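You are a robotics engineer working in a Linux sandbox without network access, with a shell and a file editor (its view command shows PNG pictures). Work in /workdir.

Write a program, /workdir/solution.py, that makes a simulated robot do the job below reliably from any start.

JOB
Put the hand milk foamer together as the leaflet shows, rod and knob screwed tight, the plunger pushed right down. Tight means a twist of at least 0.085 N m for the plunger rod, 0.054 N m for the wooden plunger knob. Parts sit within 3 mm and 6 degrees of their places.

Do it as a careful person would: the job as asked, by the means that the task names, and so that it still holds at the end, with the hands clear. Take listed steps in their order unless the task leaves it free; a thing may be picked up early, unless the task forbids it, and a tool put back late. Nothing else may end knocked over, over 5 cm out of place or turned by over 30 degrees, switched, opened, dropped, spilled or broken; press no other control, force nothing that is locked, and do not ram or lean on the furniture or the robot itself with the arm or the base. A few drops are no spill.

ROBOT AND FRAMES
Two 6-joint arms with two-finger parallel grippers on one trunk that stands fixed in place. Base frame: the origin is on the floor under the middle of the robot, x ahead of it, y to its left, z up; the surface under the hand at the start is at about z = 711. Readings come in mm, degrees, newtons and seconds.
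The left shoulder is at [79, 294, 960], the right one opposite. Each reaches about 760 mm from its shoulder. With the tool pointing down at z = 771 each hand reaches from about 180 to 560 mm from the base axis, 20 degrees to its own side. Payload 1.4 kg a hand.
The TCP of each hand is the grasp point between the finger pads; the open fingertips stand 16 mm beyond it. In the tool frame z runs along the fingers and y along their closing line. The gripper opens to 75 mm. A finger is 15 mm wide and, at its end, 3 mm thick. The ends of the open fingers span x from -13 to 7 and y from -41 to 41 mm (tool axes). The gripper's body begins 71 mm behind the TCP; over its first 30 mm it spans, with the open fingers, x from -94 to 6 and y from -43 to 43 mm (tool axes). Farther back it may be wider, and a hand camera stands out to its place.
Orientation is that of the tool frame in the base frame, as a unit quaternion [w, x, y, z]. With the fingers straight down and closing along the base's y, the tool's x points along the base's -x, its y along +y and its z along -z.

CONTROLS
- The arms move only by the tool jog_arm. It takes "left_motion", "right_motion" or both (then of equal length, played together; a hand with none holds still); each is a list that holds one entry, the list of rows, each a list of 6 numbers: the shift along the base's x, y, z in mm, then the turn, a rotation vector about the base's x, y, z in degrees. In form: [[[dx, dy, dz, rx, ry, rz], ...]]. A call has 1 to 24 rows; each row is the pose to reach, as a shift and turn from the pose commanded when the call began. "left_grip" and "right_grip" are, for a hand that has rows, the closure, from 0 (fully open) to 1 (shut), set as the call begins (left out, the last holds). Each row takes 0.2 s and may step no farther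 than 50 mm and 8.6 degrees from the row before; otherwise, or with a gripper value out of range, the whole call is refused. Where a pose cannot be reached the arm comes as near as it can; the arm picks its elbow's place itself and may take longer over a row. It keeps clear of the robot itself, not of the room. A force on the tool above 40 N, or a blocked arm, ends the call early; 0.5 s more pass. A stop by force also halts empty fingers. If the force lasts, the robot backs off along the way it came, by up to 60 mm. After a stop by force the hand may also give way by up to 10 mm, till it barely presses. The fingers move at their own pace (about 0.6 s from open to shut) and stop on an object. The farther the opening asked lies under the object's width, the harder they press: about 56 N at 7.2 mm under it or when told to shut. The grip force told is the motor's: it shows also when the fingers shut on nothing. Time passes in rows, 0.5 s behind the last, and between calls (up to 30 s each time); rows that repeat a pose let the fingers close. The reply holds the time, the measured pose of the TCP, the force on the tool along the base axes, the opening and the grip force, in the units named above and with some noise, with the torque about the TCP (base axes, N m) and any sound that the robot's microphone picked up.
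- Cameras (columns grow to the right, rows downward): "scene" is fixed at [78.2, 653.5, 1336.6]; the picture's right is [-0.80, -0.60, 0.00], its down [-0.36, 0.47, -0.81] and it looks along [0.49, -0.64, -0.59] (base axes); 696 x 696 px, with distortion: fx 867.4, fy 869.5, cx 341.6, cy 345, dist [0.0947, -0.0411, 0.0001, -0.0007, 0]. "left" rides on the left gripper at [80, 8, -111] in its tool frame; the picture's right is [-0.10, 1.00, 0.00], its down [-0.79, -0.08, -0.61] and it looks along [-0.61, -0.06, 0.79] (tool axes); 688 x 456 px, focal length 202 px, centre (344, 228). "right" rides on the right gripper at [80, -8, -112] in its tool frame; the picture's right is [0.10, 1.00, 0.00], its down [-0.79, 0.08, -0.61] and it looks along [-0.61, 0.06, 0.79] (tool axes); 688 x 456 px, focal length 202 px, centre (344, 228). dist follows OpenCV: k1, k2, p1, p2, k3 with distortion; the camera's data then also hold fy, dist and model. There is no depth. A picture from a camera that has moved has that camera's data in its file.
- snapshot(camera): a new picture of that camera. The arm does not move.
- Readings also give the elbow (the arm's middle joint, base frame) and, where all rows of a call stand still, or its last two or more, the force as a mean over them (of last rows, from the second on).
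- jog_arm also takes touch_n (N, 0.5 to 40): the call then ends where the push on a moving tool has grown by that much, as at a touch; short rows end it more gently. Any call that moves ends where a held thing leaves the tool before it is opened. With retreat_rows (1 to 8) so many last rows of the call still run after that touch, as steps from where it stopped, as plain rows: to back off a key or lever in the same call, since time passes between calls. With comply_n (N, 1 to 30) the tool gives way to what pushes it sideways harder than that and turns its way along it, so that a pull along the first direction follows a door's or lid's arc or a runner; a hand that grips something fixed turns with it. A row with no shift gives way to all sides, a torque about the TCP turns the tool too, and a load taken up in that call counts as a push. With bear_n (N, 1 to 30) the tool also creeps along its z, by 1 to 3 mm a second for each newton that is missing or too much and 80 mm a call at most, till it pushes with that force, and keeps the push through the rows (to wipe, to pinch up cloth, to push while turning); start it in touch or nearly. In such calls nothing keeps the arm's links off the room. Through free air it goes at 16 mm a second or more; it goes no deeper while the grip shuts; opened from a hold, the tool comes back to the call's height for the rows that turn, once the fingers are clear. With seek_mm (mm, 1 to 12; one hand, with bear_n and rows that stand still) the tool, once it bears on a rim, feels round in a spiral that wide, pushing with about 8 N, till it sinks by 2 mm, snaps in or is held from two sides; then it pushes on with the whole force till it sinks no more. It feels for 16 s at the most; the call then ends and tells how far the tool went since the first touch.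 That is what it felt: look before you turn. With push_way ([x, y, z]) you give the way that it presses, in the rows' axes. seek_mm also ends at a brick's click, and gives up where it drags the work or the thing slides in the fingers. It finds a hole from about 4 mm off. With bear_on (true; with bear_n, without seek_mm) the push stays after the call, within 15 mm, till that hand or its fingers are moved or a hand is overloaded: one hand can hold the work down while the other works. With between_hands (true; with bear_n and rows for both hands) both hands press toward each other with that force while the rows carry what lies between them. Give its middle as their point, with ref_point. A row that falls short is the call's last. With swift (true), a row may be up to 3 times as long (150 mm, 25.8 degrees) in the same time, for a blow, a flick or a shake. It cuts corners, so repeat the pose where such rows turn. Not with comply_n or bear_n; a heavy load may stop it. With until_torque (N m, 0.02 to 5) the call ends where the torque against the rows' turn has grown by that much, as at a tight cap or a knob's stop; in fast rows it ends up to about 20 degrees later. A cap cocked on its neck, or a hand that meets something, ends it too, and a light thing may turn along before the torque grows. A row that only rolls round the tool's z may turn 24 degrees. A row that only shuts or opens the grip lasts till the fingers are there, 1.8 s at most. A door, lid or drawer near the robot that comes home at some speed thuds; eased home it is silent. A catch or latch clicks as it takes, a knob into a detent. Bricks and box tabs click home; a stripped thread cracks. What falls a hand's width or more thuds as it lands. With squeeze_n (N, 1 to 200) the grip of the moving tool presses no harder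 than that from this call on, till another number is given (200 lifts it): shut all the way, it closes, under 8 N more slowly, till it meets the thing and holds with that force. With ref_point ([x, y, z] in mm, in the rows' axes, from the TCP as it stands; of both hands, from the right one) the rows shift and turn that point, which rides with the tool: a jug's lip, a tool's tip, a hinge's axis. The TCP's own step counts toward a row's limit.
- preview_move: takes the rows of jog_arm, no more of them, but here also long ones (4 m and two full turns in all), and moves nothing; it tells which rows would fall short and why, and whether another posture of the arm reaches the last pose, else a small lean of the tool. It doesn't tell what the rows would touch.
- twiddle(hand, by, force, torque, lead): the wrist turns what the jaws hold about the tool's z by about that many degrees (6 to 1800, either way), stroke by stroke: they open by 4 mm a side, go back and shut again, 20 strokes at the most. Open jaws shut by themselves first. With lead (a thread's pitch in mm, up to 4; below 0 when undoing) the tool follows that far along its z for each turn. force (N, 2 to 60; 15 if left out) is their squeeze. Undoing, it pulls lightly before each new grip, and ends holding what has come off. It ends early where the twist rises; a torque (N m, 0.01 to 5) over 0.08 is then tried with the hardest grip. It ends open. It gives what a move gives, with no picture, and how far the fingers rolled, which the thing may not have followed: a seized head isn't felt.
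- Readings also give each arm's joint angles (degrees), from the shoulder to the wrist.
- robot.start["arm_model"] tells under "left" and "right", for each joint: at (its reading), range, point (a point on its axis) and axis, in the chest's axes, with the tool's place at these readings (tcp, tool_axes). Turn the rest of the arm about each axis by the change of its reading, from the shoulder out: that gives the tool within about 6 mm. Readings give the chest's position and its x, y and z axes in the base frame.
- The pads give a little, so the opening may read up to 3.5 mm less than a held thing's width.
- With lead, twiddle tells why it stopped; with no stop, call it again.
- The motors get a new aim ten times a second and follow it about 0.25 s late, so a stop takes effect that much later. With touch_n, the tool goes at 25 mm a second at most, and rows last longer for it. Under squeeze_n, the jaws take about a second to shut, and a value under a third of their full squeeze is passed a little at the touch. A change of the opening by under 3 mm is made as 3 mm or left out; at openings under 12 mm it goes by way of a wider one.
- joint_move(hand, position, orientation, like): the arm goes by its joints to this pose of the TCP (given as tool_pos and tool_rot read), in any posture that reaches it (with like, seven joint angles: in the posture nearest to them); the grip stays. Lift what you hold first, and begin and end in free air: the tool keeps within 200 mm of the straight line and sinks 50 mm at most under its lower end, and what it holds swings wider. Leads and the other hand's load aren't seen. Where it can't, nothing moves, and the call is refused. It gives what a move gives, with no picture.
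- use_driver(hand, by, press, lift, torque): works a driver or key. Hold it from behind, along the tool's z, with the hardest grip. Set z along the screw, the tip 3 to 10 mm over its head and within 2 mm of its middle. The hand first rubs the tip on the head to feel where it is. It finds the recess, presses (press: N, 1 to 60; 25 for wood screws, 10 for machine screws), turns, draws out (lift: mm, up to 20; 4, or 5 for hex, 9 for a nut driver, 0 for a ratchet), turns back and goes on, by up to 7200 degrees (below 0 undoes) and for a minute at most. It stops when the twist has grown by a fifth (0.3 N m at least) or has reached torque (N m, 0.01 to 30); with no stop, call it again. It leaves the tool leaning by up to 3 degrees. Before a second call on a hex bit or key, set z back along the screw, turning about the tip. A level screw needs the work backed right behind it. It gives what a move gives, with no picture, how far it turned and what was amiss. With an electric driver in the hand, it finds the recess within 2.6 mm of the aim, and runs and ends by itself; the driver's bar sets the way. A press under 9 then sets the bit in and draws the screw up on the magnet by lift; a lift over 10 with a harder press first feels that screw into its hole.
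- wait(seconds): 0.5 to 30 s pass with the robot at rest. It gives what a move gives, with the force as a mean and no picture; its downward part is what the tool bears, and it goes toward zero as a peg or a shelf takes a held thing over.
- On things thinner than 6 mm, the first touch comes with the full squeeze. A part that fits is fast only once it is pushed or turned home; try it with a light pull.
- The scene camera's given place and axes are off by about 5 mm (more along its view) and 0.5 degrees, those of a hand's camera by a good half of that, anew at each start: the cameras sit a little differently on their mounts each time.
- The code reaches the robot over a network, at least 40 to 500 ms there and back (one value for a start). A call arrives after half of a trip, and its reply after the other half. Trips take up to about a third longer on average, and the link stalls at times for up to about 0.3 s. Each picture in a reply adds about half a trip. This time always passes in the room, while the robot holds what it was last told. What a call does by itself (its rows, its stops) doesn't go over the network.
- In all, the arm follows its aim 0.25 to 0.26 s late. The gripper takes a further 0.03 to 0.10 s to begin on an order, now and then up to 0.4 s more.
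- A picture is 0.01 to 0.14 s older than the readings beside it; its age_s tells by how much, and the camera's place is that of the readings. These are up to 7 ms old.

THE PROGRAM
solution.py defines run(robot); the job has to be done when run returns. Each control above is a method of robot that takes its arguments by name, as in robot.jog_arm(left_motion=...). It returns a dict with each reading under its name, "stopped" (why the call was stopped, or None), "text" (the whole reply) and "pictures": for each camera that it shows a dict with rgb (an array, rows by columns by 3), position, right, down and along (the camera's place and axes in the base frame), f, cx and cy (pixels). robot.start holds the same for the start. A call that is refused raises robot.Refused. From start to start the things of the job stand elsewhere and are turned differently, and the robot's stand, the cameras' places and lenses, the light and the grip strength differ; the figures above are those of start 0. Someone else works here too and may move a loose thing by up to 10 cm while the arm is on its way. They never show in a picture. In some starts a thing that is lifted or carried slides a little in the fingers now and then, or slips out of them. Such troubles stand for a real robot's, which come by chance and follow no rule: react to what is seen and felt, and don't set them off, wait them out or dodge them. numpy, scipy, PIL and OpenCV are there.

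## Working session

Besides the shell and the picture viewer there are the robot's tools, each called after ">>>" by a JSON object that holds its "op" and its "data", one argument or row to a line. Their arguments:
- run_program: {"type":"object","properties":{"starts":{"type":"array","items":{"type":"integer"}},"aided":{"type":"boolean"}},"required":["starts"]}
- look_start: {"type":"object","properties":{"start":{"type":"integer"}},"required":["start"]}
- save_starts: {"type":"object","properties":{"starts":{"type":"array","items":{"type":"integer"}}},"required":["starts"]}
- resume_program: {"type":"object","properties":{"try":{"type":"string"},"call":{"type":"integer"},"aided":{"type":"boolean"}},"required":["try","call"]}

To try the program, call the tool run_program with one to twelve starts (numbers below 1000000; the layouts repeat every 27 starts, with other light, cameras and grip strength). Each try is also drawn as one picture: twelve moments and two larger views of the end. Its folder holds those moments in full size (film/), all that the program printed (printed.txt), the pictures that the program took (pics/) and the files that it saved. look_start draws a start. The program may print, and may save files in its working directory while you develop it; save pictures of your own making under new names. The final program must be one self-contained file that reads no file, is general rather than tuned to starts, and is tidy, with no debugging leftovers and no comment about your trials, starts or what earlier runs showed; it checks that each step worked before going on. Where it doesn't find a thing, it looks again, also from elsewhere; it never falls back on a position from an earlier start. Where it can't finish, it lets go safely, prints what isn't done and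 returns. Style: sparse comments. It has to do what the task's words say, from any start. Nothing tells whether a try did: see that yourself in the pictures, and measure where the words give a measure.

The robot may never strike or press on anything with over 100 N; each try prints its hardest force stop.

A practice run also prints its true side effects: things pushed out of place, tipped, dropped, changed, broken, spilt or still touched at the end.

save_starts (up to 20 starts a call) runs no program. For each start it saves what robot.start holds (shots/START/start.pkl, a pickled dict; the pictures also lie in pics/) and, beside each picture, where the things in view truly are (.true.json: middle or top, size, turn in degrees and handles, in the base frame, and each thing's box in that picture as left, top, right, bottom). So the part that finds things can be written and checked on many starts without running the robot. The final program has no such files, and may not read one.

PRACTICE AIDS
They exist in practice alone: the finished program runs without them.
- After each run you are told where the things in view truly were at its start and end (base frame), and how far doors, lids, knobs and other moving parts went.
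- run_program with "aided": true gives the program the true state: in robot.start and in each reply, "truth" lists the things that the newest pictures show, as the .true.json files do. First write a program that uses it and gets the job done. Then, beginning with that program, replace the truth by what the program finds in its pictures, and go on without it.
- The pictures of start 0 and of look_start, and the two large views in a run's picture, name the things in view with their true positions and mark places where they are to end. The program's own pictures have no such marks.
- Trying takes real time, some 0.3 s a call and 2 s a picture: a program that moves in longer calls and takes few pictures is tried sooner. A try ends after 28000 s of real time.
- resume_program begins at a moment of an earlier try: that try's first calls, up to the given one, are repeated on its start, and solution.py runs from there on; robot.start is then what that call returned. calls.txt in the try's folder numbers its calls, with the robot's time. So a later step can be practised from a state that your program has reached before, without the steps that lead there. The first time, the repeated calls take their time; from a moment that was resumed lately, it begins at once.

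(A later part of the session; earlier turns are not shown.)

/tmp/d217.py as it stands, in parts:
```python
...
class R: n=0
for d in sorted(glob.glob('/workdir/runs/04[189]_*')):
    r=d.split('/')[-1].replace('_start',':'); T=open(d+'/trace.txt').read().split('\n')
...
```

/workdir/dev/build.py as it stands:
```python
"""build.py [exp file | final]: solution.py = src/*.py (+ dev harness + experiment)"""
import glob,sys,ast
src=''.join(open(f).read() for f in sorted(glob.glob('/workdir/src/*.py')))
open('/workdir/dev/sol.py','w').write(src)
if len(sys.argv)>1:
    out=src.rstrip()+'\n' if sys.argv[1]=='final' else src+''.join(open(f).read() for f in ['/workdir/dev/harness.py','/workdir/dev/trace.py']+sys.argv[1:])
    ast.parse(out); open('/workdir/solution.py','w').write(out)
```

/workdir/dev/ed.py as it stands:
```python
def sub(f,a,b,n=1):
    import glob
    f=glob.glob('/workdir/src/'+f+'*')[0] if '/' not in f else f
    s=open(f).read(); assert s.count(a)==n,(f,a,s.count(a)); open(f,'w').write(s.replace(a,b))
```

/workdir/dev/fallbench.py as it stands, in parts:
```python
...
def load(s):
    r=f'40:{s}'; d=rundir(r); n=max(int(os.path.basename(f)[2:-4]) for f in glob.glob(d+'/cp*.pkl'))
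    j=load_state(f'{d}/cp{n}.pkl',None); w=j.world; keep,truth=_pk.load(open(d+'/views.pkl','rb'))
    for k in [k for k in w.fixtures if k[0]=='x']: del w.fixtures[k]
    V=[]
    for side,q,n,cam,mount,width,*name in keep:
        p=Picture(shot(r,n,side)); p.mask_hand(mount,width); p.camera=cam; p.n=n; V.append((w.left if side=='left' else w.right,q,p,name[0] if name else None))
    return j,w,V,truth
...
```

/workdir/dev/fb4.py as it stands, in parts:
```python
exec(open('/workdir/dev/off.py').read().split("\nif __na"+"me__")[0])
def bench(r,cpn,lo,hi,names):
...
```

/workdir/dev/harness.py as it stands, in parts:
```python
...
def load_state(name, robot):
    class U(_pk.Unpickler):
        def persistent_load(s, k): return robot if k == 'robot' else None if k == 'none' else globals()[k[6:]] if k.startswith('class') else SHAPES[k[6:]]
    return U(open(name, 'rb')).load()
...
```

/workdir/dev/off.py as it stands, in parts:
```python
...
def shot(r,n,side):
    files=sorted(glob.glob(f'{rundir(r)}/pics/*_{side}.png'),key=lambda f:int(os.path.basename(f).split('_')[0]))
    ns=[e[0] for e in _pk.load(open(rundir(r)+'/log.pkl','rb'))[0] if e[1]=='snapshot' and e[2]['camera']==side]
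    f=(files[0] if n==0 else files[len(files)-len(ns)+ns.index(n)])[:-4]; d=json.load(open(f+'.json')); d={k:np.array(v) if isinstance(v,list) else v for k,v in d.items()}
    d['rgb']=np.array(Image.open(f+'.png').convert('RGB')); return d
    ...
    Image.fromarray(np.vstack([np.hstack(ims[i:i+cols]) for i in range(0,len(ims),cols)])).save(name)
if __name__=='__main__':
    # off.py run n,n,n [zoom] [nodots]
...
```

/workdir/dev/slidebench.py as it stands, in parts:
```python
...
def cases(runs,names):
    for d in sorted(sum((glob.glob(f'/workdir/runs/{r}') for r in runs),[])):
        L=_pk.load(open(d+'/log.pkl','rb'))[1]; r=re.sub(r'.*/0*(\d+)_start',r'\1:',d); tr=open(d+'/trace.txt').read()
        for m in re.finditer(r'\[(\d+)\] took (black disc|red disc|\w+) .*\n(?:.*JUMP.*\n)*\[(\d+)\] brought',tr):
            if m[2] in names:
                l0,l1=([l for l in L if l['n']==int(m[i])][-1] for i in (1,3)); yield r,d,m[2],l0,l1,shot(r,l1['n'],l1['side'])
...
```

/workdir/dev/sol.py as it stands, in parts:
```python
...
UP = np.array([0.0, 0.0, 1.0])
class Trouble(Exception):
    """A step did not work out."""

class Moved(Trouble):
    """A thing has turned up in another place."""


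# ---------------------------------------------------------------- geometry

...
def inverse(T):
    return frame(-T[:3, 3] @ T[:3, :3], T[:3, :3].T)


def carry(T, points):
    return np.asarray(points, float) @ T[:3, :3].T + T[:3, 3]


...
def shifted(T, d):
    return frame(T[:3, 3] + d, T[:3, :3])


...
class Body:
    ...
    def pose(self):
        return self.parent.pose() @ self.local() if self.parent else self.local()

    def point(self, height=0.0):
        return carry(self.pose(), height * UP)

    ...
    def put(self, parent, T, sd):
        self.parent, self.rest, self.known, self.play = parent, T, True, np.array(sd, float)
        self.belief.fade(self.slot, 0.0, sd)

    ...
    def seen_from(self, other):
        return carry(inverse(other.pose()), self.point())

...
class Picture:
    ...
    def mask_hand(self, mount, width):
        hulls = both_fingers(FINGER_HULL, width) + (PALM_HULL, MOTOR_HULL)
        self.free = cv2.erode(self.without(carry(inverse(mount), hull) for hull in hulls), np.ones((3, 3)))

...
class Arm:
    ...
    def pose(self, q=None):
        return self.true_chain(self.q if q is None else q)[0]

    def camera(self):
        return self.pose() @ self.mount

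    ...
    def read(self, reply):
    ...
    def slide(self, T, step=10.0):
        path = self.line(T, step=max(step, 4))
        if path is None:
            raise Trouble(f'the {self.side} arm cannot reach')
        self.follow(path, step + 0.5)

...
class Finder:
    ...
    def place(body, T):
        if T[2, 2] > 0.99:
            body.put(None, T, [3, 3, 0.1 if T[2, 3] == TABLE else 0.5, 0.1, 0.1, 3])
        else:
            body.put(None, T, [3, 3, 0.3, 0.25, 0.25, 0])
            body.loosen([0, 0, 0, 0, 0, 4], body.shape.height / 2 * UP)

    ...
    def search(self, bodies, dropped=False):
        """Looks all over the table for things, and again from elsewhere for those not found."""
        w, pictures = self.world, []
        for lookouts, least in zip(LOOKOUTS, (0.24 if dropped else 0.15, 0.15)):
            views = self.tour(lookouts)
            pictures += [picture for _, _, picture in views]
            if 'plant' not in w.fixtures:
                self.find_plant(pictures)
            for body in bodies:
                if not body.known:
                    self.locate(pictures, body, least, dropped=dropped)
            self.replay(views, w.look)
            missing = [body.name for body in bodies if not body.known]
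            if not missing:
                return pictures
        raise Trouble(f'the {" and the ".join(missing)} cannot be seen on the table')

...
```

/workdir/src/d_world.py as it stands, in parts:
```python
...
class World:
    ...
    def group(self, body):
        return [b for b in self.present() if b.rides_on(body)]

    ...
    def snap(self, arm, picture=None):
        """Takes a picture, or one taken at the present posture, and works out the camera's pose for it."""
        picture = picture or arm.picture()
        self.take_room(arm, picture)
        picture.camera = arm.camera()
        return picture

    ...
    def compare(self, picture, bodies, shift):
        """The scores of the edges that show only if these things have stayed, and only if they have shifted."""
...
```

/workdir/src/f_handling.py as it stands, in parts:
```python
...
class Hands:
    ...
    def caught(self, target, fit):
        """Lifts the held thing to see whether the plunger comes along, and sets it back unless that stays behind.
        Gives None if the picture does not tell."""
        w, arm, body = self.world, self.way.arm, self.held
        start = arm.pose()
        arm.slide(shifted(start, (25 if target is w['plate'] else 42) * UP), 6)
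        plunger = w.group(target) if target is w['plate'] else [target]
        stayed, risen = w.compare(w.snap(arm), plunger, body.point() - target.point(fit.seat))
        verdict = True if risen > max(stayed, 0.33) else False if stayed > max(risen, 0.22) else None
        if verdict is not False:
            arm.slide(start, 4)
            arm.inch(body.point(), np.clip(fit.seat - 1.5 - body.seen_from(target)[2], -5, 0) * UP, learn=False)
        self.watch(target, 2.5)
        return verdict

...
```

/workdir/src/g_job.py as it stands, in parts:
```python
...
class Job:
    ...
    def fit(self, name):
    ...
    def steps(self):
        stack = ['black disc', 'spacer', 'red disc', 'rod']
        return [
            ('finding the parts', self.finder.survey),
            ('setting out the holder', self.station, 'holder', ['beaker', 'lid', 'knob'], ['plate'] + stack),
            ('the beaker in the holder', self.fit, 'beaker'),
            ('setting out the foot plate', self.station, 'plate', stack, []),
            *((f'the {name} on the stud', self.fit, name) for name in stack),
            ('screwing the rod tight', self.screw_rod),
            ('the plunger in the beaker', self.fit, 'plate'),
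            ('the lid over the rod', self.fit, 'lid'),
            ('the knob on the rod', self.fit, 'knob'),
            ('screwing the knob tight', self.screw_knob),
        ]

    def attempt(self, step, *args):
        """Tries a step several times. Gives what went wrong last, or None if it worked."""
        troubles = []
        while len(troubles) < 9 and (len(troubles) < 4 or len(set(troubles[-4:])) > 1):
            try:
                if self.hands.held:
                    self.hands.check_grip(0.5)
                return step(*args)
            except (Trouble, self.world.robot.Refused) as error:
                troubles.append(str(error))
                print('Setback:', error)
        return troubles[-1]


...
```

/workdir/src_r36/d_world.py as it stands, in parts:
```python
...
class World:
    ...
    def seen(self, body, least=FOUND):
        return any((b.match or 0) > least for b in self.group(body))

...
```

```bash
cd /workdir; sed -i 's/04\[189\]_/04[289]_/' /tmp/d217.py; python3 /tmp/d217.py
```

```text
042:196 [268]  COMPARE stay 0.20 risen 0.63 @(47 seat 0.19/0.64 along 0.28/0.63 [-1.   0.2 35.3]
042:199 [353]  COMPARE stay 0.18 risen 0.67 @(43 seat 0.18/0.68 along 0.28/0.70 [-0.5  0.3 34.5]
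042:203 [283]  COMPARE stay 0.21 risen 0.62 @(43 seat 0.21/0.62 along 0.23/0.64 [-0.9 -1.2 35.6]
048:204 [236]  COMPARE stay 0.27 risen 0.66  seat 0.26/0.65 along 0.33/0.60 [ 1.7  1.  35.2]
049:216 [191]  COMPARE stay 0.15 risen 0.64  seat 0.13/0.64 along 0.14/0.65 [-0.9  0.3 35.8]
049:217 [366]  COMPARE stay 0.51 risen 0.36  seat 0.48/0.37 along 0.37/0.63 [-5.1 -0.4 36.2]
049:217 [391]  COMPARE stay 0.49 risen 0.43  seat 0.50/0.41 along 0.38/0.66 [-5.1 -0.2 36.1]
049:217 [412]  COMPARE stay 0.31 risen 0.63  seat 0.30/0.64 along 0.29/0.66 [-1.4  0.2 35.9]
049:218 [287]  COMPARE stay 0.12 risen 0.68  seat 0.24/0.69 along 0.37/0.71 [-2.  -3.6 37.1]
049:219 [179]  COMPARE stay 0.14 risen 0.61  seat 0.12/0.61 along 0.30/0.65 [-2.2  0.6 35.4]
049:220 [340]  COMPARE stay 0.63 risen 0.44  seat 0.59/0.44 along 0.33/0.53 [-3.2 -0.6 35.1]
049:220 [368]  COMPARE stay 0.06 risen 0.51  seat 0.06/0.49 along 0.27/0.64 [-4.5 -1.  35.8]
049:221 [245]  COMPARE stay 0.17 risen 0.68  seat 0.17/0.67 along 0.39/0.69 [-1.1 -0.  34.3]
049:222 [295]  COMPARE stay 0.62 risen 0.12  seat 0.62/0.12 along 0.62/0.06 [ 1.7  0.1 37.3]
049:222 [309]  COMPARE stay 0.26 risen 0.55  seat 0.25/0.52 along 0.24/0.68 [-3.5  0.4 35.4]
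049:223 [296]  COMPARE stay 0.28 risen 0.66  seat 0.28/0.66 along 0.27/0.68 [-0.9  0.4 35.5]
049:242 [310]  COMPARE stay 0.26 risen 0.62  seat 0.27/0.62 along 0.23/0.64 [-0.9 -0.5 34.5]
```

```bash
cd /workdir; cat > /tmp/e217.py <<'E'
exec(open('/workdir/dev/off.py').read().split("if __name__")[0])
class R: n=0
for d in sorted(glob.glob('/workdir/runs/04[289]_*')):
    r=d.split('/')[-1].replace('_start',':'); T=open(d+'/trace.txt').read().split('\n')
    cps=[int(l.split()[2]) for l in T if l.startswith('==') and 'knob on the rod' in l]
    if not cps: continue
    log,L=_pk.load(open(d+'/log.pkl','rb'))
    for line in T:
        if 'COMPARE' not in line: continue
        n=int(line[1:line.index(']')]); l0=[l for l in L if l['n']<n][-1]
        if l0['held']!=['knob']: continue
        j=load_state(f'{d}/cp{cps[0]}.pkl',R()); w=j.world; arm=getattr(w,l0['side']); b,t=w['knob'],w['rod']
        arm.q=l0['q']; arm.width=l0['width']; M=arm.camera()@inverse(l0['cam'])
        for k,P in l0['poses'].items(): w[k].put(None,M@P,np.zeros(6))
        b.put(arm,inverse(arm.pose())@b.pose(),np.zeros(6)); foot=b.point()
        arm.read([e[3] for e in log if e[0]==n-1][0]); p=Picture(shot(r,n,l0['side'])); p.mask_hand(arm.mount,arm.width); p.camera=arm.camera()
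        f=lambda x:'%.2f/%.2f'%tuple(x)
        print(r,line[:36],'seat',f(w.compare(p,[t],b.point()-t.point(130))),'along',f(w.compare(p,[t],b.point()-foot)),(foot-t.point()).round(1),flush=True)
E
python3 /tmp/e217.py; sed -n '/the black disc on/,/the spacer on/p' runs/049_start217/trace.txt | cut -c1-90;  sed -n '/the spacer on/,/the red disc on/p' runs/049_start222/trace.txt | cut -c1-90
```

```text
042:196 [572]  COMPARE stay 0.67 risen 0.01  seat 0.74/0.01 along 0.35/0.01 [  4.9   2.1 133.2]
042:196 [588]  COMPARE stay 0.00 risen 0.77  seat 0.00/0.77 along 0.00/0.78 [  0.3   0.2 130.8]
042:199 [638]  COMPARE stay 0.00 risen 0.77  seat 0.00/0.77 along 0.00/0.77 [  1.7   0.1 129.7]
042:203 [559]  COMPARE stay 0.60 risen 0.01  seat 0.60/0.01 along 0.00/0.01 [  3.5  -1.2 133.2]
042:203 [571]  COMPARE stay 0.00 risen 0.84  seat 0.00/0.84 along 0.00/0.83 [ -0.4   0.4 130.2]
048:204 [506]  COMPARE stay 0.53 risen 0.00  seat 0.60/0.00 along 0.33/0.01 [  2.7  -0.4 133.1]
048:204 [519]  COMPARE stay 0.02 risen 0.77  seat 0.02/0.78 along 0.00/0.78 [ -1.   -0.1 131.1]
049:217 [1239]  COMPARE stay 0.63 risen 0.00 seat 0.63/0.00 along 0.39/0.00 [  4.   -0.3 133.4]
049:217 [1251]  COMPARE stay 0.00 risen 0.78 seat 0.00/0.78 along 0.00/0.82 [ -0.2   0.4 130.4]
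049:218 [577]  COMPARE stay 0.52 risen 0.00  seat 0.52/0.00 along 0.38/0.02 [  4.8  -0.8 133. ]
049:218 [590]  COMPARE stay 0.38 risen 0.01  seat 0.38/0.01 along 0.38/0.00 [ -1.   -0.  133.5]
049:218 [599]  COMPARE stay 0.00 risen 0.84  seat 0.00/0.84 along 0.00/0.86 [  1.6  -0.1 130.8]
049:220 [632]  COMPARE stay 0.00 risen 0.84  seat 0.00/0.84 along 0.00/0.80 [  0.9  -0.2 130.3]
049:221 [515]  COMPARE stay 0.42 risen 0.00  seat 0.42/0.00 along 0.00/0.00 [  0.5   0.2 130.9]
049:221 [532]  COMPARE stay 0.00 risen 0.52  seat 0.04/0.52 along 0.04/0.55 [  0.9   0.3 130. ]
049:222 [627]  COMPARE stay 0.00 risen 0.66  seat 0.01/0.67 along 0.27/0.63 [  0.5   1.  129.9]
049:223 [625]  COMPARE stay 0.40 risen 0.02  seat 0.40/0.04 along 0.40/0.02 [  4.7   0.  133.2]
049:223 [641]  COMPARE stay 0.00 risen 0.74  seat 0.00/0.74 along 0.00/0.77 [ -0.4  -0.4 130.9]
049:242 [722]  COMPARE stay 0.00 risen 0.82  seat 0.00/0.82 along 0.00/0.76 [  2.5  -0.5 130.1]
== cp 167 4 the black disc on the stud t=420.9
[177] took black disc bla r30 w 50.4 tilt1 m98 s48 
[180] brought (472,-263,766) tilt0 m97 s56 
[190]  w0.5 bla b(0.3,0.5,39.1)  m96,86 s42 
[193]  w1.2 bla b(4.9,0.8,36.6)  m96,89 s48 
[195]  w1.2 bla b(7.5,1.0,36.7)  m96,81 s48 
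[197]  w0.7 bla b(7.1,1.2,41.2)  m96,87 s50 
[206]  w0.5 bla b(-1.3,0.4,41.1)  m96,85 s48 
[209]  w1.2 bla b(1.6,1.4,36.8)  m97,77 s47 
[211]  w1.2 bla b(2.9,1.5,37.0)  m97,83 s47 
[213]  w0.7 bla b(3.8,1.4,41.8)  m97,87 s49 
[220]  w0.5 bla b(-2.3,-1.9,39.0)  m96,85 s47 
[222]  w1.2 bla b(-0.8,-1.8,36.7)  m96,88 s43 
[224]  w1.2 bla b(0.5,-1.0,36.7)  m97,84 s46 
[226]  w0.7 bla b(0.4,-0.7,40.5)  m95,83 s46 
[235]  w0.5 bla b(-3.0,1.5,39.0)  m96,86 s46 
[237]  w1.2 bla b(-1.4,2.0,36.7)  m97,89 s46 
[239]  w1.2 bla b(-1.2,1.9,36.7)  m97,86 s45 
[241]  w0.7 bla b(-1.3,1.7,41.6)  m96,87 s46 
[244]  w0.5 bla b(-1.3,-2.5,39.2)  m96,87 s48 
[246]  w1.2 bla b(0.7,-2.2,36.7)  m97,89 s46 
[248]  w1.2 bla b(0.8,-2.3,36.7)  m97,91 s46 
[250]  w0.7 bla b(0.9,-2.3,40.5)  m96,87 s49 
[252]  w0.5 bla b(-2.3,-0.7,38.1)  m95,82 s44 
[256]  w1.2 bla b(-0.8,-0.3,31.8)  m97,84 s42 
[258]  w1.2 bla b(-0.3,-0.3,27.6)  m99,83 s44 
[260]  w1.5 bla b(0.2,0.2,15.3)  m92,84 s25 
[263] fitted black disc (0.0,-0.1,8.5)  m99 
== cp 263 5 the spacer on the stud t=596.5
== cp 128 5 the spacer on the stud t=278.4
[140] took spacer spa l0 w 16.8 tilt1 m76 s19 
[142] brought (495,243,766) tilt2 m94 s44 
[154]  w0.5 spa b(1.3,-0.4,40.7)  m100,72 s48 
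[158]  w1.2 spa b(2.9,-0.6,37.1)  m100,74 s46 
[160]  w0.7 spa b(3.1,-0.7,39.3)  m100,73 s46 
[165]  w0.5 spa b(-2.9,0.3,40.0)  m100,73 s45 
[167]  w1.2 spa b(1.9,-0.4,37.0)  m100,78 s47 
[169]  w0.7 spa b(2.9,-0.5,41.7)  m100,72 s47 
[172]  w0.5 spa b(-1.3,0.1,38.6)  m100,65 s49 
[174]  w1.2 spa b(1.5,-0.5,37.0)  m100,75 s48 
[176]  w0.7 spa b(2.2,-0.3,41.8)  m100,72 s46 
[184]  w0.5 spa b(-4.0,1.0,38.5)  m97,68 s45 
[186]  w1.2 spa b(-2.6,0.9,36.7)  m91,75 s48 
[188]  w1.2 spa b(-2.5,0.8,36.7)  m88,71 s46 
[190]  w0.7 spa b(-0.6,0.7,42.2)  m100,77 s48 
[193]  w0.5 spa b(0.2,-0.3,39.4)  m100,76 s47 
[195]  w1.2 spa b(1.7,-0.6,37.1)  m100,73 s47 
[197]  w0.7 spa b(1.8,-0.5,42.0)  m100,74 s49 
[205]  w0.5 spa b(0.4,-0.4,40.1)  m100,69 s47 
[211]  w1.2 spa b(0.9,0.1,36.7)  m100,67 s46 
[213]  w1.2 spa b(0.8,0.0,36.5)  m100,70 s48 
[215]  w0.7 spa b(1.4,-0.1,39.7)  m100,67 s47 
[220]  w0.5 spa b(-3.6,1.4,39.6)  m100,75 s47 
[224]  w1.2 spa b(-1.7,0.8,36.6)  m94,68 s48 
[226]  w1.2 spa b(-0.6,0.5,32.7)  m91,72 s48 
[228]  w1.2 spa b(0.4,-0.2,29.6)  m85,66 s47 
[230]  w1.5 spa b(0.1,-0.2,17.2)  m59,57 s49 
[233] fitted spacer (0.1,-0.0,13.9)  m93 
== cp 233 6 the red disc on the stud t=453.6
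```

```bash
cd /workdir; python3 - <<'E'
exec(open('dev/ed.py').read())
sub('f_', """        start = arm.pose()
        arm.slide(shifted(start, (25 if target is w['plate'] else 42) * UP), 6)
        plunger = w.group(target) if target is w['plate'] else [target]
        stayed, risen = w.compare(w.snap(arm), plunger, body.point() - target.point(fit.seat))
""", """        start, rise, plunger, joint = arm.pose(), 42, [target], fit.seat * UP
        if target is w['plate']:
            rise, plunger, joint = 25, w.group(target), body.seen_from(target)
        arm.slide(shifted(start, rise * UP), 6)
        stayed, risen = w.compare(w.snap(arm), plunger, body.point() - carry(target.pose(), joint))
""")
sub('a_', '''class Moved(Trouble):
    """A thing has turned up in another place."""


''', '''class Lost(Trouble):
    """A thing is nowhere to be seen."""


''')
sub('e_', "raise Trouble(f'the {\" and the \"", "raise Lost(f'the {\" and the \"")
sub('g_', "troubles.append(str(error))", "troubles += [str(error)] * (2 if isinstance(error, Lost) else 1)")
E
grep -n "Moved" src/*.py dev/fakep.py
```

```text
src/e_finder.py:240:        """Looks at a standing thing. Raises Moved if it is not where it was, having found it again if it can."""
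src/e_finder.py:253:        raise Moved(f'the {root.name} is not where it was')
src/e_finder.py:275:            raise Moved(f'the {body.name} has come off')
src/f_handling.py:106:                raise Moved(f'the {body.name} stands aside')
dev/fakep.py:78:                b.move(frame(p-b.point())); OUT.append('MOVED %s(%d,%d)'%(b.name[:3],*p[:2])); raise Moved('moved')
```

```bash
cd /workdir && grep -n "Moved" -r src dev/*.py; grep -n "Lost" -r src; wc -l src/*.py
```

```text
src/e_finder.py:240:        """Looks at a standing thing. Raises Moved if it is not where it was, having found it again if it can."""
src/e_finder.py:253:        raise Moved(f'the {root.name} is not where it was')
src/e_finder.py:275:            raise Moved(f'the {body.name} has come off')
src/f_handling.py:106:                raise Moved(f'the {body.name} stands aside')
dev/fakep.py:78:                b.move(frame(p-b.point())); OUT.append('MOVED %s(%d,%d)'%(b.name[:3],*p[:2])); raise Moved('moved')
dev/sol.py:17:class Moved(Trouble):
dev/sol.py:1458:        """Looks at a standing thing. Raises Moved if it is not where it was, having found it again if it can."""
dev/sol.py:1471:        raise Moved(f'the {root.name} is not where it was')
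dev/sol.py:1493:            raise Moved(f'the {body.name} has come off')
dev/sol.py:1601:                raise Moved(f'the {body.name} stands aside')
src/g_job.py:268:                troubles += [str(error)] * (2 if isinstance(error, Lost) else 1)
src/e_finder.py:223:        raise Lost(f'the {" and the ".join(missing)} cannot be seen on the table')
src/a_geometry.py:17:class Lost(Trouble):
   366 src/a_geometry.py
   248 src/b_vision.py
   256 src/c_arm.py
   348 src/d_world.py
   277 src/e_finder.py
   344 src/f_handling.py
   284 src/g_job.py
  2123 total
```

```bash
cd /workdir && sed -n 1,40p src/a_geometry.py && cat src/e_finder.py
```

```text
"""Puts the hand milk foamer together, guided by the two hand cameras. Units: mm, degrees, newtons."""
import collections
import itertools

import cv2
import numpy as np

RAD = np.pi / 180
TABLE = 711.0
UP = np.array([0.0, 0.0, 1.0])


class Trouble(Exception):
    """A step did not work out."""


class Lost(Trouble):
    """A thing is nowhere to be seen."""


# ---------------------------------------------------------------- geometry

def norm(v, **kw):
    return np.linalg.norm(v, **kw)


def unit(v):
    return v / np.maximum(norm(v, axis=-1, keepdims=True), 1e-12)


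def skew(v):
    return np.array([[0, -v[2], v[1]], [v[2], 0, -v[0]], [-v[1], v[0], 0]])


def rot(v):
    return cv2.Rodrigues(np.asarray(v, float) * RAD)[0]


def rotvec(R):
    v = np.array([R[2, 1] - R[1, 2], R[0, 2] - R[2, 0], R[1, 0] - R[0, 1]]) / 2


# ---------------------------------------------------------------- finding things

# Two sets of poses from which the left hand sees the table: position, yaw and pitch. The right hand mirrors them.
LOOKOUTS = ((((400, 230, 960), -15, 25), ((380, 170, 960), -45, 10), ((380, 300, 960), 20, 30)),
            (((440, 300, 950), -35, 15), ((440, 90, 950), -10, 15), ((430, 160, 950), 35, 15)))
PEG_HEIGHT, STAND_FLOOR = 22.0, 6.0
PLANT = Lathe((0, 0), (56, 0), (56, 90), (30, 90), (30, 250), (75, 250), (75, 380), (100, 380), (100, 620), (0, 620))
PEG = Lathe((0, 0), (6, 0), (6, 32), (0, 32))
# The tilts at which things come to rest when they fall over; the holder leans toward its handle.
FALLEN = {'holder': (38,), 'beaker': (90,), 'plate': (90,), 'spacer': (90,), 'rod': (92.5,), 'knob': (60, 90)}
TIPPED = 20


class Finder:
    def __init__(self, world):
        self.world, self.calibrated = world, False

    def tour(self, lookouts):
        """Pictures of the whole table, each with the arm and the posture that it was taken at."""
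        w, views = self.world, []
        for arm in w.arms:
            w.make_room(arm)
            for (x, y, z), yaw, pitch in lookouts:
                w.travel(arm, frame([x, y * arm.sign, z], attitude(yaw * arm.sign, pitch)), ALOFT)
                views.append((arm, arm.q, arm.picture()))
            if not self.calibrated:
                w.calibrate(arm, [picture for owner, _, picture in views if owner is arm])
        w.park(w.right)
        self.calibrated = True
        self.replay(views, w.snap)
        return views

    def replay(self, views, use):
        now = [(arm, arm.q) for arm in self.world.arms]
        for arm, q, picture in views:
            arm.moved_to(q)
            use(arm, picture=picture)
            picture.maps.clear()
        for arm, q in now:
            arm.moved_to(q)

    def scan(self, pictures, body, xs, ys, z, lie=np.eye(4)):
        """The best score for a thing on a grid at the height z, and its pose there; lie is its pose on a grid point."""
        w, lying = self.world, lie[2, 2] < 0.99
        spots = box_points(xs, ys, [z]).reshape(len(xs), len(ys), 3)
        total, weight = np.zeros((2, len(xs), len(ys)))
        for picture in pictures:
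            free = w.mask(picture, body, w.fixtures['rest']) if lying else w.mask(picture, body)
            score, shown = np.zeros((2, len(xs), len(ys)))
            for i, j in itertools.product(range(0, len(xs), 30), range(0, len(ys), 30)):
                cell = np.s_[i:i + 30, j:j + 30]
                X = spots[cell].reshape(-1, 3)
                if picture.shows(carry(inverse(picture.camera), X)).any():
                    rated = w.rate(picture, body, shifted(lie, X.mean(0)) @ inverse(body.pose()), X - X.mean(0), free)
                    if lying and body is w['rod']:
                        rated = rated[0] * self.evenness(picture, X, lie), rated[1]
                    score[cell], shown[cell] = np.reshape(rated, (2, *score[cell].shape))
            shown *= shown > 0.3
            total += shown * (score + cv2.dilate(score, np.ones((5, 5))) * (len(pictures) > 1))
            weight += shown
        merit = (total / np.maximum(weight, 0.6 * min(len(pictures), 3)) / min(len(pictures), 2)).ravel()
        spots = spots.reshape(-1, 3)
        if z < TABLE + 5:
            merit[(w.gaps(body, spots) < -8) | lying & (w.inside(spots) < 10)] = 0
        return merit.max(), shifted(lie, spots[merit.argmax()])

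    @staticmethod
    def evenness(picture, spots, lie):
        """How much alike the table is on the two sides of a rod that lies at each spot; along a mere edge it is not."""
        lines = (spots[:, None] + carry(lie, box_points([0], [y], range(10, 130, 22))) for y in (-16, 16))
        left, right = (sample(picture.soft, picture.project(carry(inverse(picture.camera), X))) for X in lines)
        return np.exp(-np.median(np.abs(left - right).max(2), 1) / 40)

    def falls(self, body):
        """The poses, relative to a point on the table, in which a thing may lie if it has fallen over."""
        length = max(b.seen_from(body)[2] + b.shape.height for b in self.world.group(body))
        return [body.resting(leaning(yaw, tilt)) for tilt in FALLEN.get(body.name, ())
                for yaw in range(0, 360, 6 if length > 100 else 10)]

    def locate(self, pictures, body, least, near=None, dropped=False):
        """Searches for a thing, and puts it there if it scores well enough."""
        w, handle = self.world, self.world['handle']
        low, high, step = np.array([w.front, -480]), np.array([w.back, w.left_end]), 3.0
        if near is not None:
            low, high, step = np.maximum(low, near[:2] - 130), np.minimum(high, near[:2] + 130), 2.0
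        xs, ys = (np.arange(a, b, step) for a, b in zip(low, high))
        before = body.known, handle.known
        body.known, handle.known = True, handle.known and body is not handle.parent
        grids = [(xs, ys, TABLE)]
        if 'disc' in body.name:
            grids.append((xs, ys, TABLE + PEG_HEIGHT))
        if body is w['rod']:
            x, y, z = w['stand'].point(STAND_FLOOR)
            grids.append((x + np.arange(-6, 7, 2), y + np.arange(-6, 7, 2), z))
        found = [self.scan(pictures, body, *grid) for grid in grids]
        handle.known = before[1]
        if dropped and body is w['rod']:
            # Upright lines are common in a room, and a dropped rod seldom stays on its foot.
            found[0] = 0.75 * found[0][0], found[0][1]
        found += [self.scan(pictures, body, xs, ys, TABLE, lie) for lie in (self.falls(body) if dropped else ())]
        score, T = max(found, key=lambda case: case[0])
        body.known = before[0]
        if score > least:
            self.place(body, T)
            if body is w['holder'] and body.tilt() < TIPPED:
                self.find_handle(pictures)
        return score > least

    @staticmethod
    def place(body, T):
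        if T[2, 2] > 0.99:
            body.put(None, T, [3, 3, 0.1 if T[2, 3] == TABLE else 0.5, 0.1, 0.1, 3])
        else:
            body.put(None, T, [3, 3, 0.3, 0.25, 0.25, 0])
            body.loosen([0, 0, 0, 0, 0, 4], body.shape.height / 2 * UP)

    def inspect(self, body):
        """Tells how a small thing lies, from its outline in several pictures taken near by."""
        if body.name not in ('spacer', 'knob'):
            return
        w, lies, eyes = self.world, [np.eye(4)] + self.falls(body), [np.zeros(3)]
        spot, scores = np.r_[body.point(body.shape.height / 2)[:2], TABLE], np.zeros(len(lies))
        views = [(merit, arm, T) for arm, pitch in itertools.product(w.arms, (0, 20, 45))
                 for merit, T in w.stances(arm, spot, hold(45, pitch), (0, 10), width=FULL_WIDTH)]
        for _ in range(4 if views else 0):
            _, arm, T = max(views, key=lambda v: v[0] + norm(eyes - (v[2] @ v[1].mount)[:3, 3], axis=1).min() / 4)
            w.make_room(arm)
            w.travel(arm, T, width=FULL_WIDTH)
            picture, span = w.look(arm, body), np.arange(-6, 6.1, 0.5)
            spot[:2], shifts = body.point(body.shape.height / 2)[:2], box_points(span, span, [0])
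            for i, lie in enumerate(lies):
                score = w.rate(picture, body, shifted(lie, spot) @ inverse(body.pose()), shifts, picture.free)[0]
                body.put(None, shifted(lie, spot + shifts[score.argmax()]), [1, 1, 0.3, 0.1, 0.1, 0.1])
                scores[i] += score.max() * (w.measure(arm, picture, body, learn=False) or 0)
            eyes.append(picture.camera[:3, 3])
            self.place(body, shifted(lies[scores.argmax()], spot))

    def find_handle(self, pictures):
        w, cup, handle = self.world, self.world['holder'], self.world['handle']
        handle.put(cup, frame([HANDLE_OUT, 0, 0]), [1, 0.1, 1, 0, 0, 0])
        merit = []
        for angle in range(0, 360, 30):
            move = turned(np.eye(4), rot(angle * UP), cup.point())
            out = (move @ handle.pose() - cup.pose())[:3, 3]
            shifts = np.array([rot(a * UP) @ out - out for a in range(-15, 15, 2)])
            rated = [w.rate(p, handle, move, shifts, p.free) for p in pictures]
            merit += list(sum(score * shown for score, shown in rated) / (0.5 + sum(shown for _, shown in rated)))
        cup.move(turned(np.eye(4), rot((2 * np.argmax(merit) - 15) * UP), cup.point()))

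    @staticmethod
    def find_mouth(pictures, beaker):
        """Turns a lying beaker end for end if need be: at its mouth only one wall tints the view."""
        ends, votes = box_points((-14, 0, 14), (-14, 0, 14), (0, beaker.shape.height)).reshape(9, 2, 3), 0
        for p in pictures:
            T = inverse(p.camera) @ beaker.pose()
            X = carry(T, ends)
            red, _, blue = np.moveaxis(sample(p.soft, p.project(X)) + 4, 2, 0)
            foot, top = np.median(np.log(blue / red), 0)
            votes += p.shows(X).all() * np.abs(unit(X[4]) @ T[:3, 2]).min() ** 2 * np.clip(foot - top, -0.03, 0.03)
        if votes < 0:
            beaker.move(turned(np.eye(4), rot(180 * UP), beaker.point(beaker.shape.height / 2)))

    def find_plant(self, pictures):
        """Finds the potted plant by the near side of its stems."""
        spots = box_points(np.arange(450, 800, 4), np.arange(-500, 500, 4), [TABLE])
        green = count = 0
        for p in pictures:
            X = carry(inverse(p.camera), spots[:, None] + box_points([-12], [0], np.arange(80, 160, 8)))
            green += np.sum(p.shows(X) * p.at(cv2.GaussianBlur(p.paint('green'), (0, 0), 2), p.project(X)), 1)
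            count += p.shows(X).sum(1)
        merit = green / FULL / (count + 10)
        if merit.max() > 0.2:
            self.world.fixtures['plant'] = PLANT, frame(spots[merit.argmax()])

    @staticmethod
    def table_beyond(pictures, line, way):
        """How far the table top goes on from a line of points on it: to the first long edge in the pictures."""
        offsets, votes = np.arange(-8, 130, 2.0), 0
        for p in pictures:
            X = carry(inverse(p.camera), line + offsets[:, None, None] * way)
            grey, shown = sample(p.soft, p.project(X)).mean(2), p.shows(X)
            steps = np.array([np.median(step[both]) if both.sum() > 30 else 0
                              for step, both in zip(grey[3:] - grey[:-3], shown[3:] & shown[:-3])])
            votes += np.clip(steps, -10, 10)
        votes = np.abs(votes)
        return offsets[np.argmax(votes > 0.8 * votes.max())] + 3 if votes.max() > 15 else 0.0

    def find_bounds(self, pictures):
        w = self.world
        corners = np.array([b.point() + side * b.shape.radius for b in w.present() if not b.parent for side in (-1, 1)])
        (front, right, _), (back, left, _) = corners.min(0), corners.max(0)
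        line = np.linspace([front, right - 150, TABLE], [front, left, TABLE], 120)
        w.front = front - self.table_beyond(pictures, line, [-1, 0, 0])
        line = np.linspace([w.front + 10, left, TABLE], [back, left, TABLE], 80)
        w.left_end = left + self.table_beyond(pictures, line, [0, 1, 0])
        w.back = max([back] + [T[0, 3] for _, T in w.fixtures.values()])
        w.fixtures['back'] = Block([0, -600, 0], [100, 600, 300]), frame([w.back + 25, 0, TABLE], rot([0, 15, 0]))

    def find_rest(self):
        w = self.world
        black, red = (w[name].point() * [1, 1, 0] + TABLE * UP for name in ('black disc', 'red disc'))
        board = frame((black + red) / 2, swing(np.array([1.0, 0, 0]), unit(black - red)))
        w.fixtures.update({'rest': (Block([-82, -27, 0], [82, 27, 12]), board),
                           'black peg': (PEG, frame(black)), 'red peg': (PEG, frame(red))})

    def search(self, bodies, dropped=False):
        """Looks all over the table for things, and again from elsewhere for those not found."""
        w, pictures = self.world, []
        for lookouts, least in zip(LOOKOUTS, (0.24 if dropped else 0.15, 0.15)):
            views = self.tour(lookouts)
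            pictures += [picture for _, _, picture in views]
            if 'plant' not in w.fixtures:
                self.find_plant(pictures)
            for body in bodies:
                if not body.known:
                    self.locate(pictures, body, least, dropped=dropped)
            self.replay(views, w.look)
            missing = [body.name for body in bodies if not body.known]
            if not missing:
                return pictures
        raise Lost(f'the {" and the ".join(missing)} cannot be seen on the table')

    def survey(self):
        w = self.world
        w['rod'].put(w['stand'], frame(STAND_FLOOR * UP), [0.5, 0.5, 0.3, 1.5, 1.5, 0])
        pictures = self.search([b for b in w.things.values() if b.name not in ('handle', 'rod')])
        self.find_bounds(pictures)
        self.find_rest()

    def find(self, body):
        if not body.known:
            pictures = self.search([body], dropped=True)
            if body.name == 'beaker' and body.tilt() > TIPPED:
                self.find_mouth(pictures, body)
            self.inspect(body)

    def confirm(self, arm, body):
        """Looks at a standing thing. Raises Moved if it is not where it was, having found it again if it can."""
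        w, root = self.world, body.root()
        for _ in range(2):
            picture = w.look(arm, root)
            if root.score is None or w.match(root) > (FOUND if root.score > SEEN else SURE):
                return
            root.jolt(2)
        if root.tilt() < TIPPED and self.locate([picture], root, max(0.25, 1.3 * root.score), root.point()):
            w.look(arm, root)
        elif root.score > 1.5 * SEEN:
            return
        else:
            root.known = False
        raise Moved(f'the {root.name} is not where it was')

    def confirm_seat(self, body):
        """Sees that a thing sits where it was put; if that is in doubt, also that it stands nowhere else."""
        w, sightings = self.world, []
        nearest = min(w.arms, key=lambda arm: norm(arm.pose()[:3, 3] - body.point()))

        def look(arm, picture):
            w.look(arm, picture=picture)
            sightings.append(w.match(body))

        for _ in range(2):
            self.confirm(nearest, body)
            sightings.append(w.match(body))
            if sightings[-1] > SURE:
                return
            body.jolt(2.5)
        views = self.tour(LOOKOUTS[0])
        self.replay(views, look)
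        pictures, unseen = [picture for _, _, picture in views], max(sightings) < FOUND
        if sorted(sightings)[-2] < SURE and self.locate(pictures, body, 0.25, dropped=unseen):
            body.known = False
            raise Moved(f'the {body.name} has come off')
        if unseen:
            raise Trouble(f'the {body.name} cannot be seen in its place')
```

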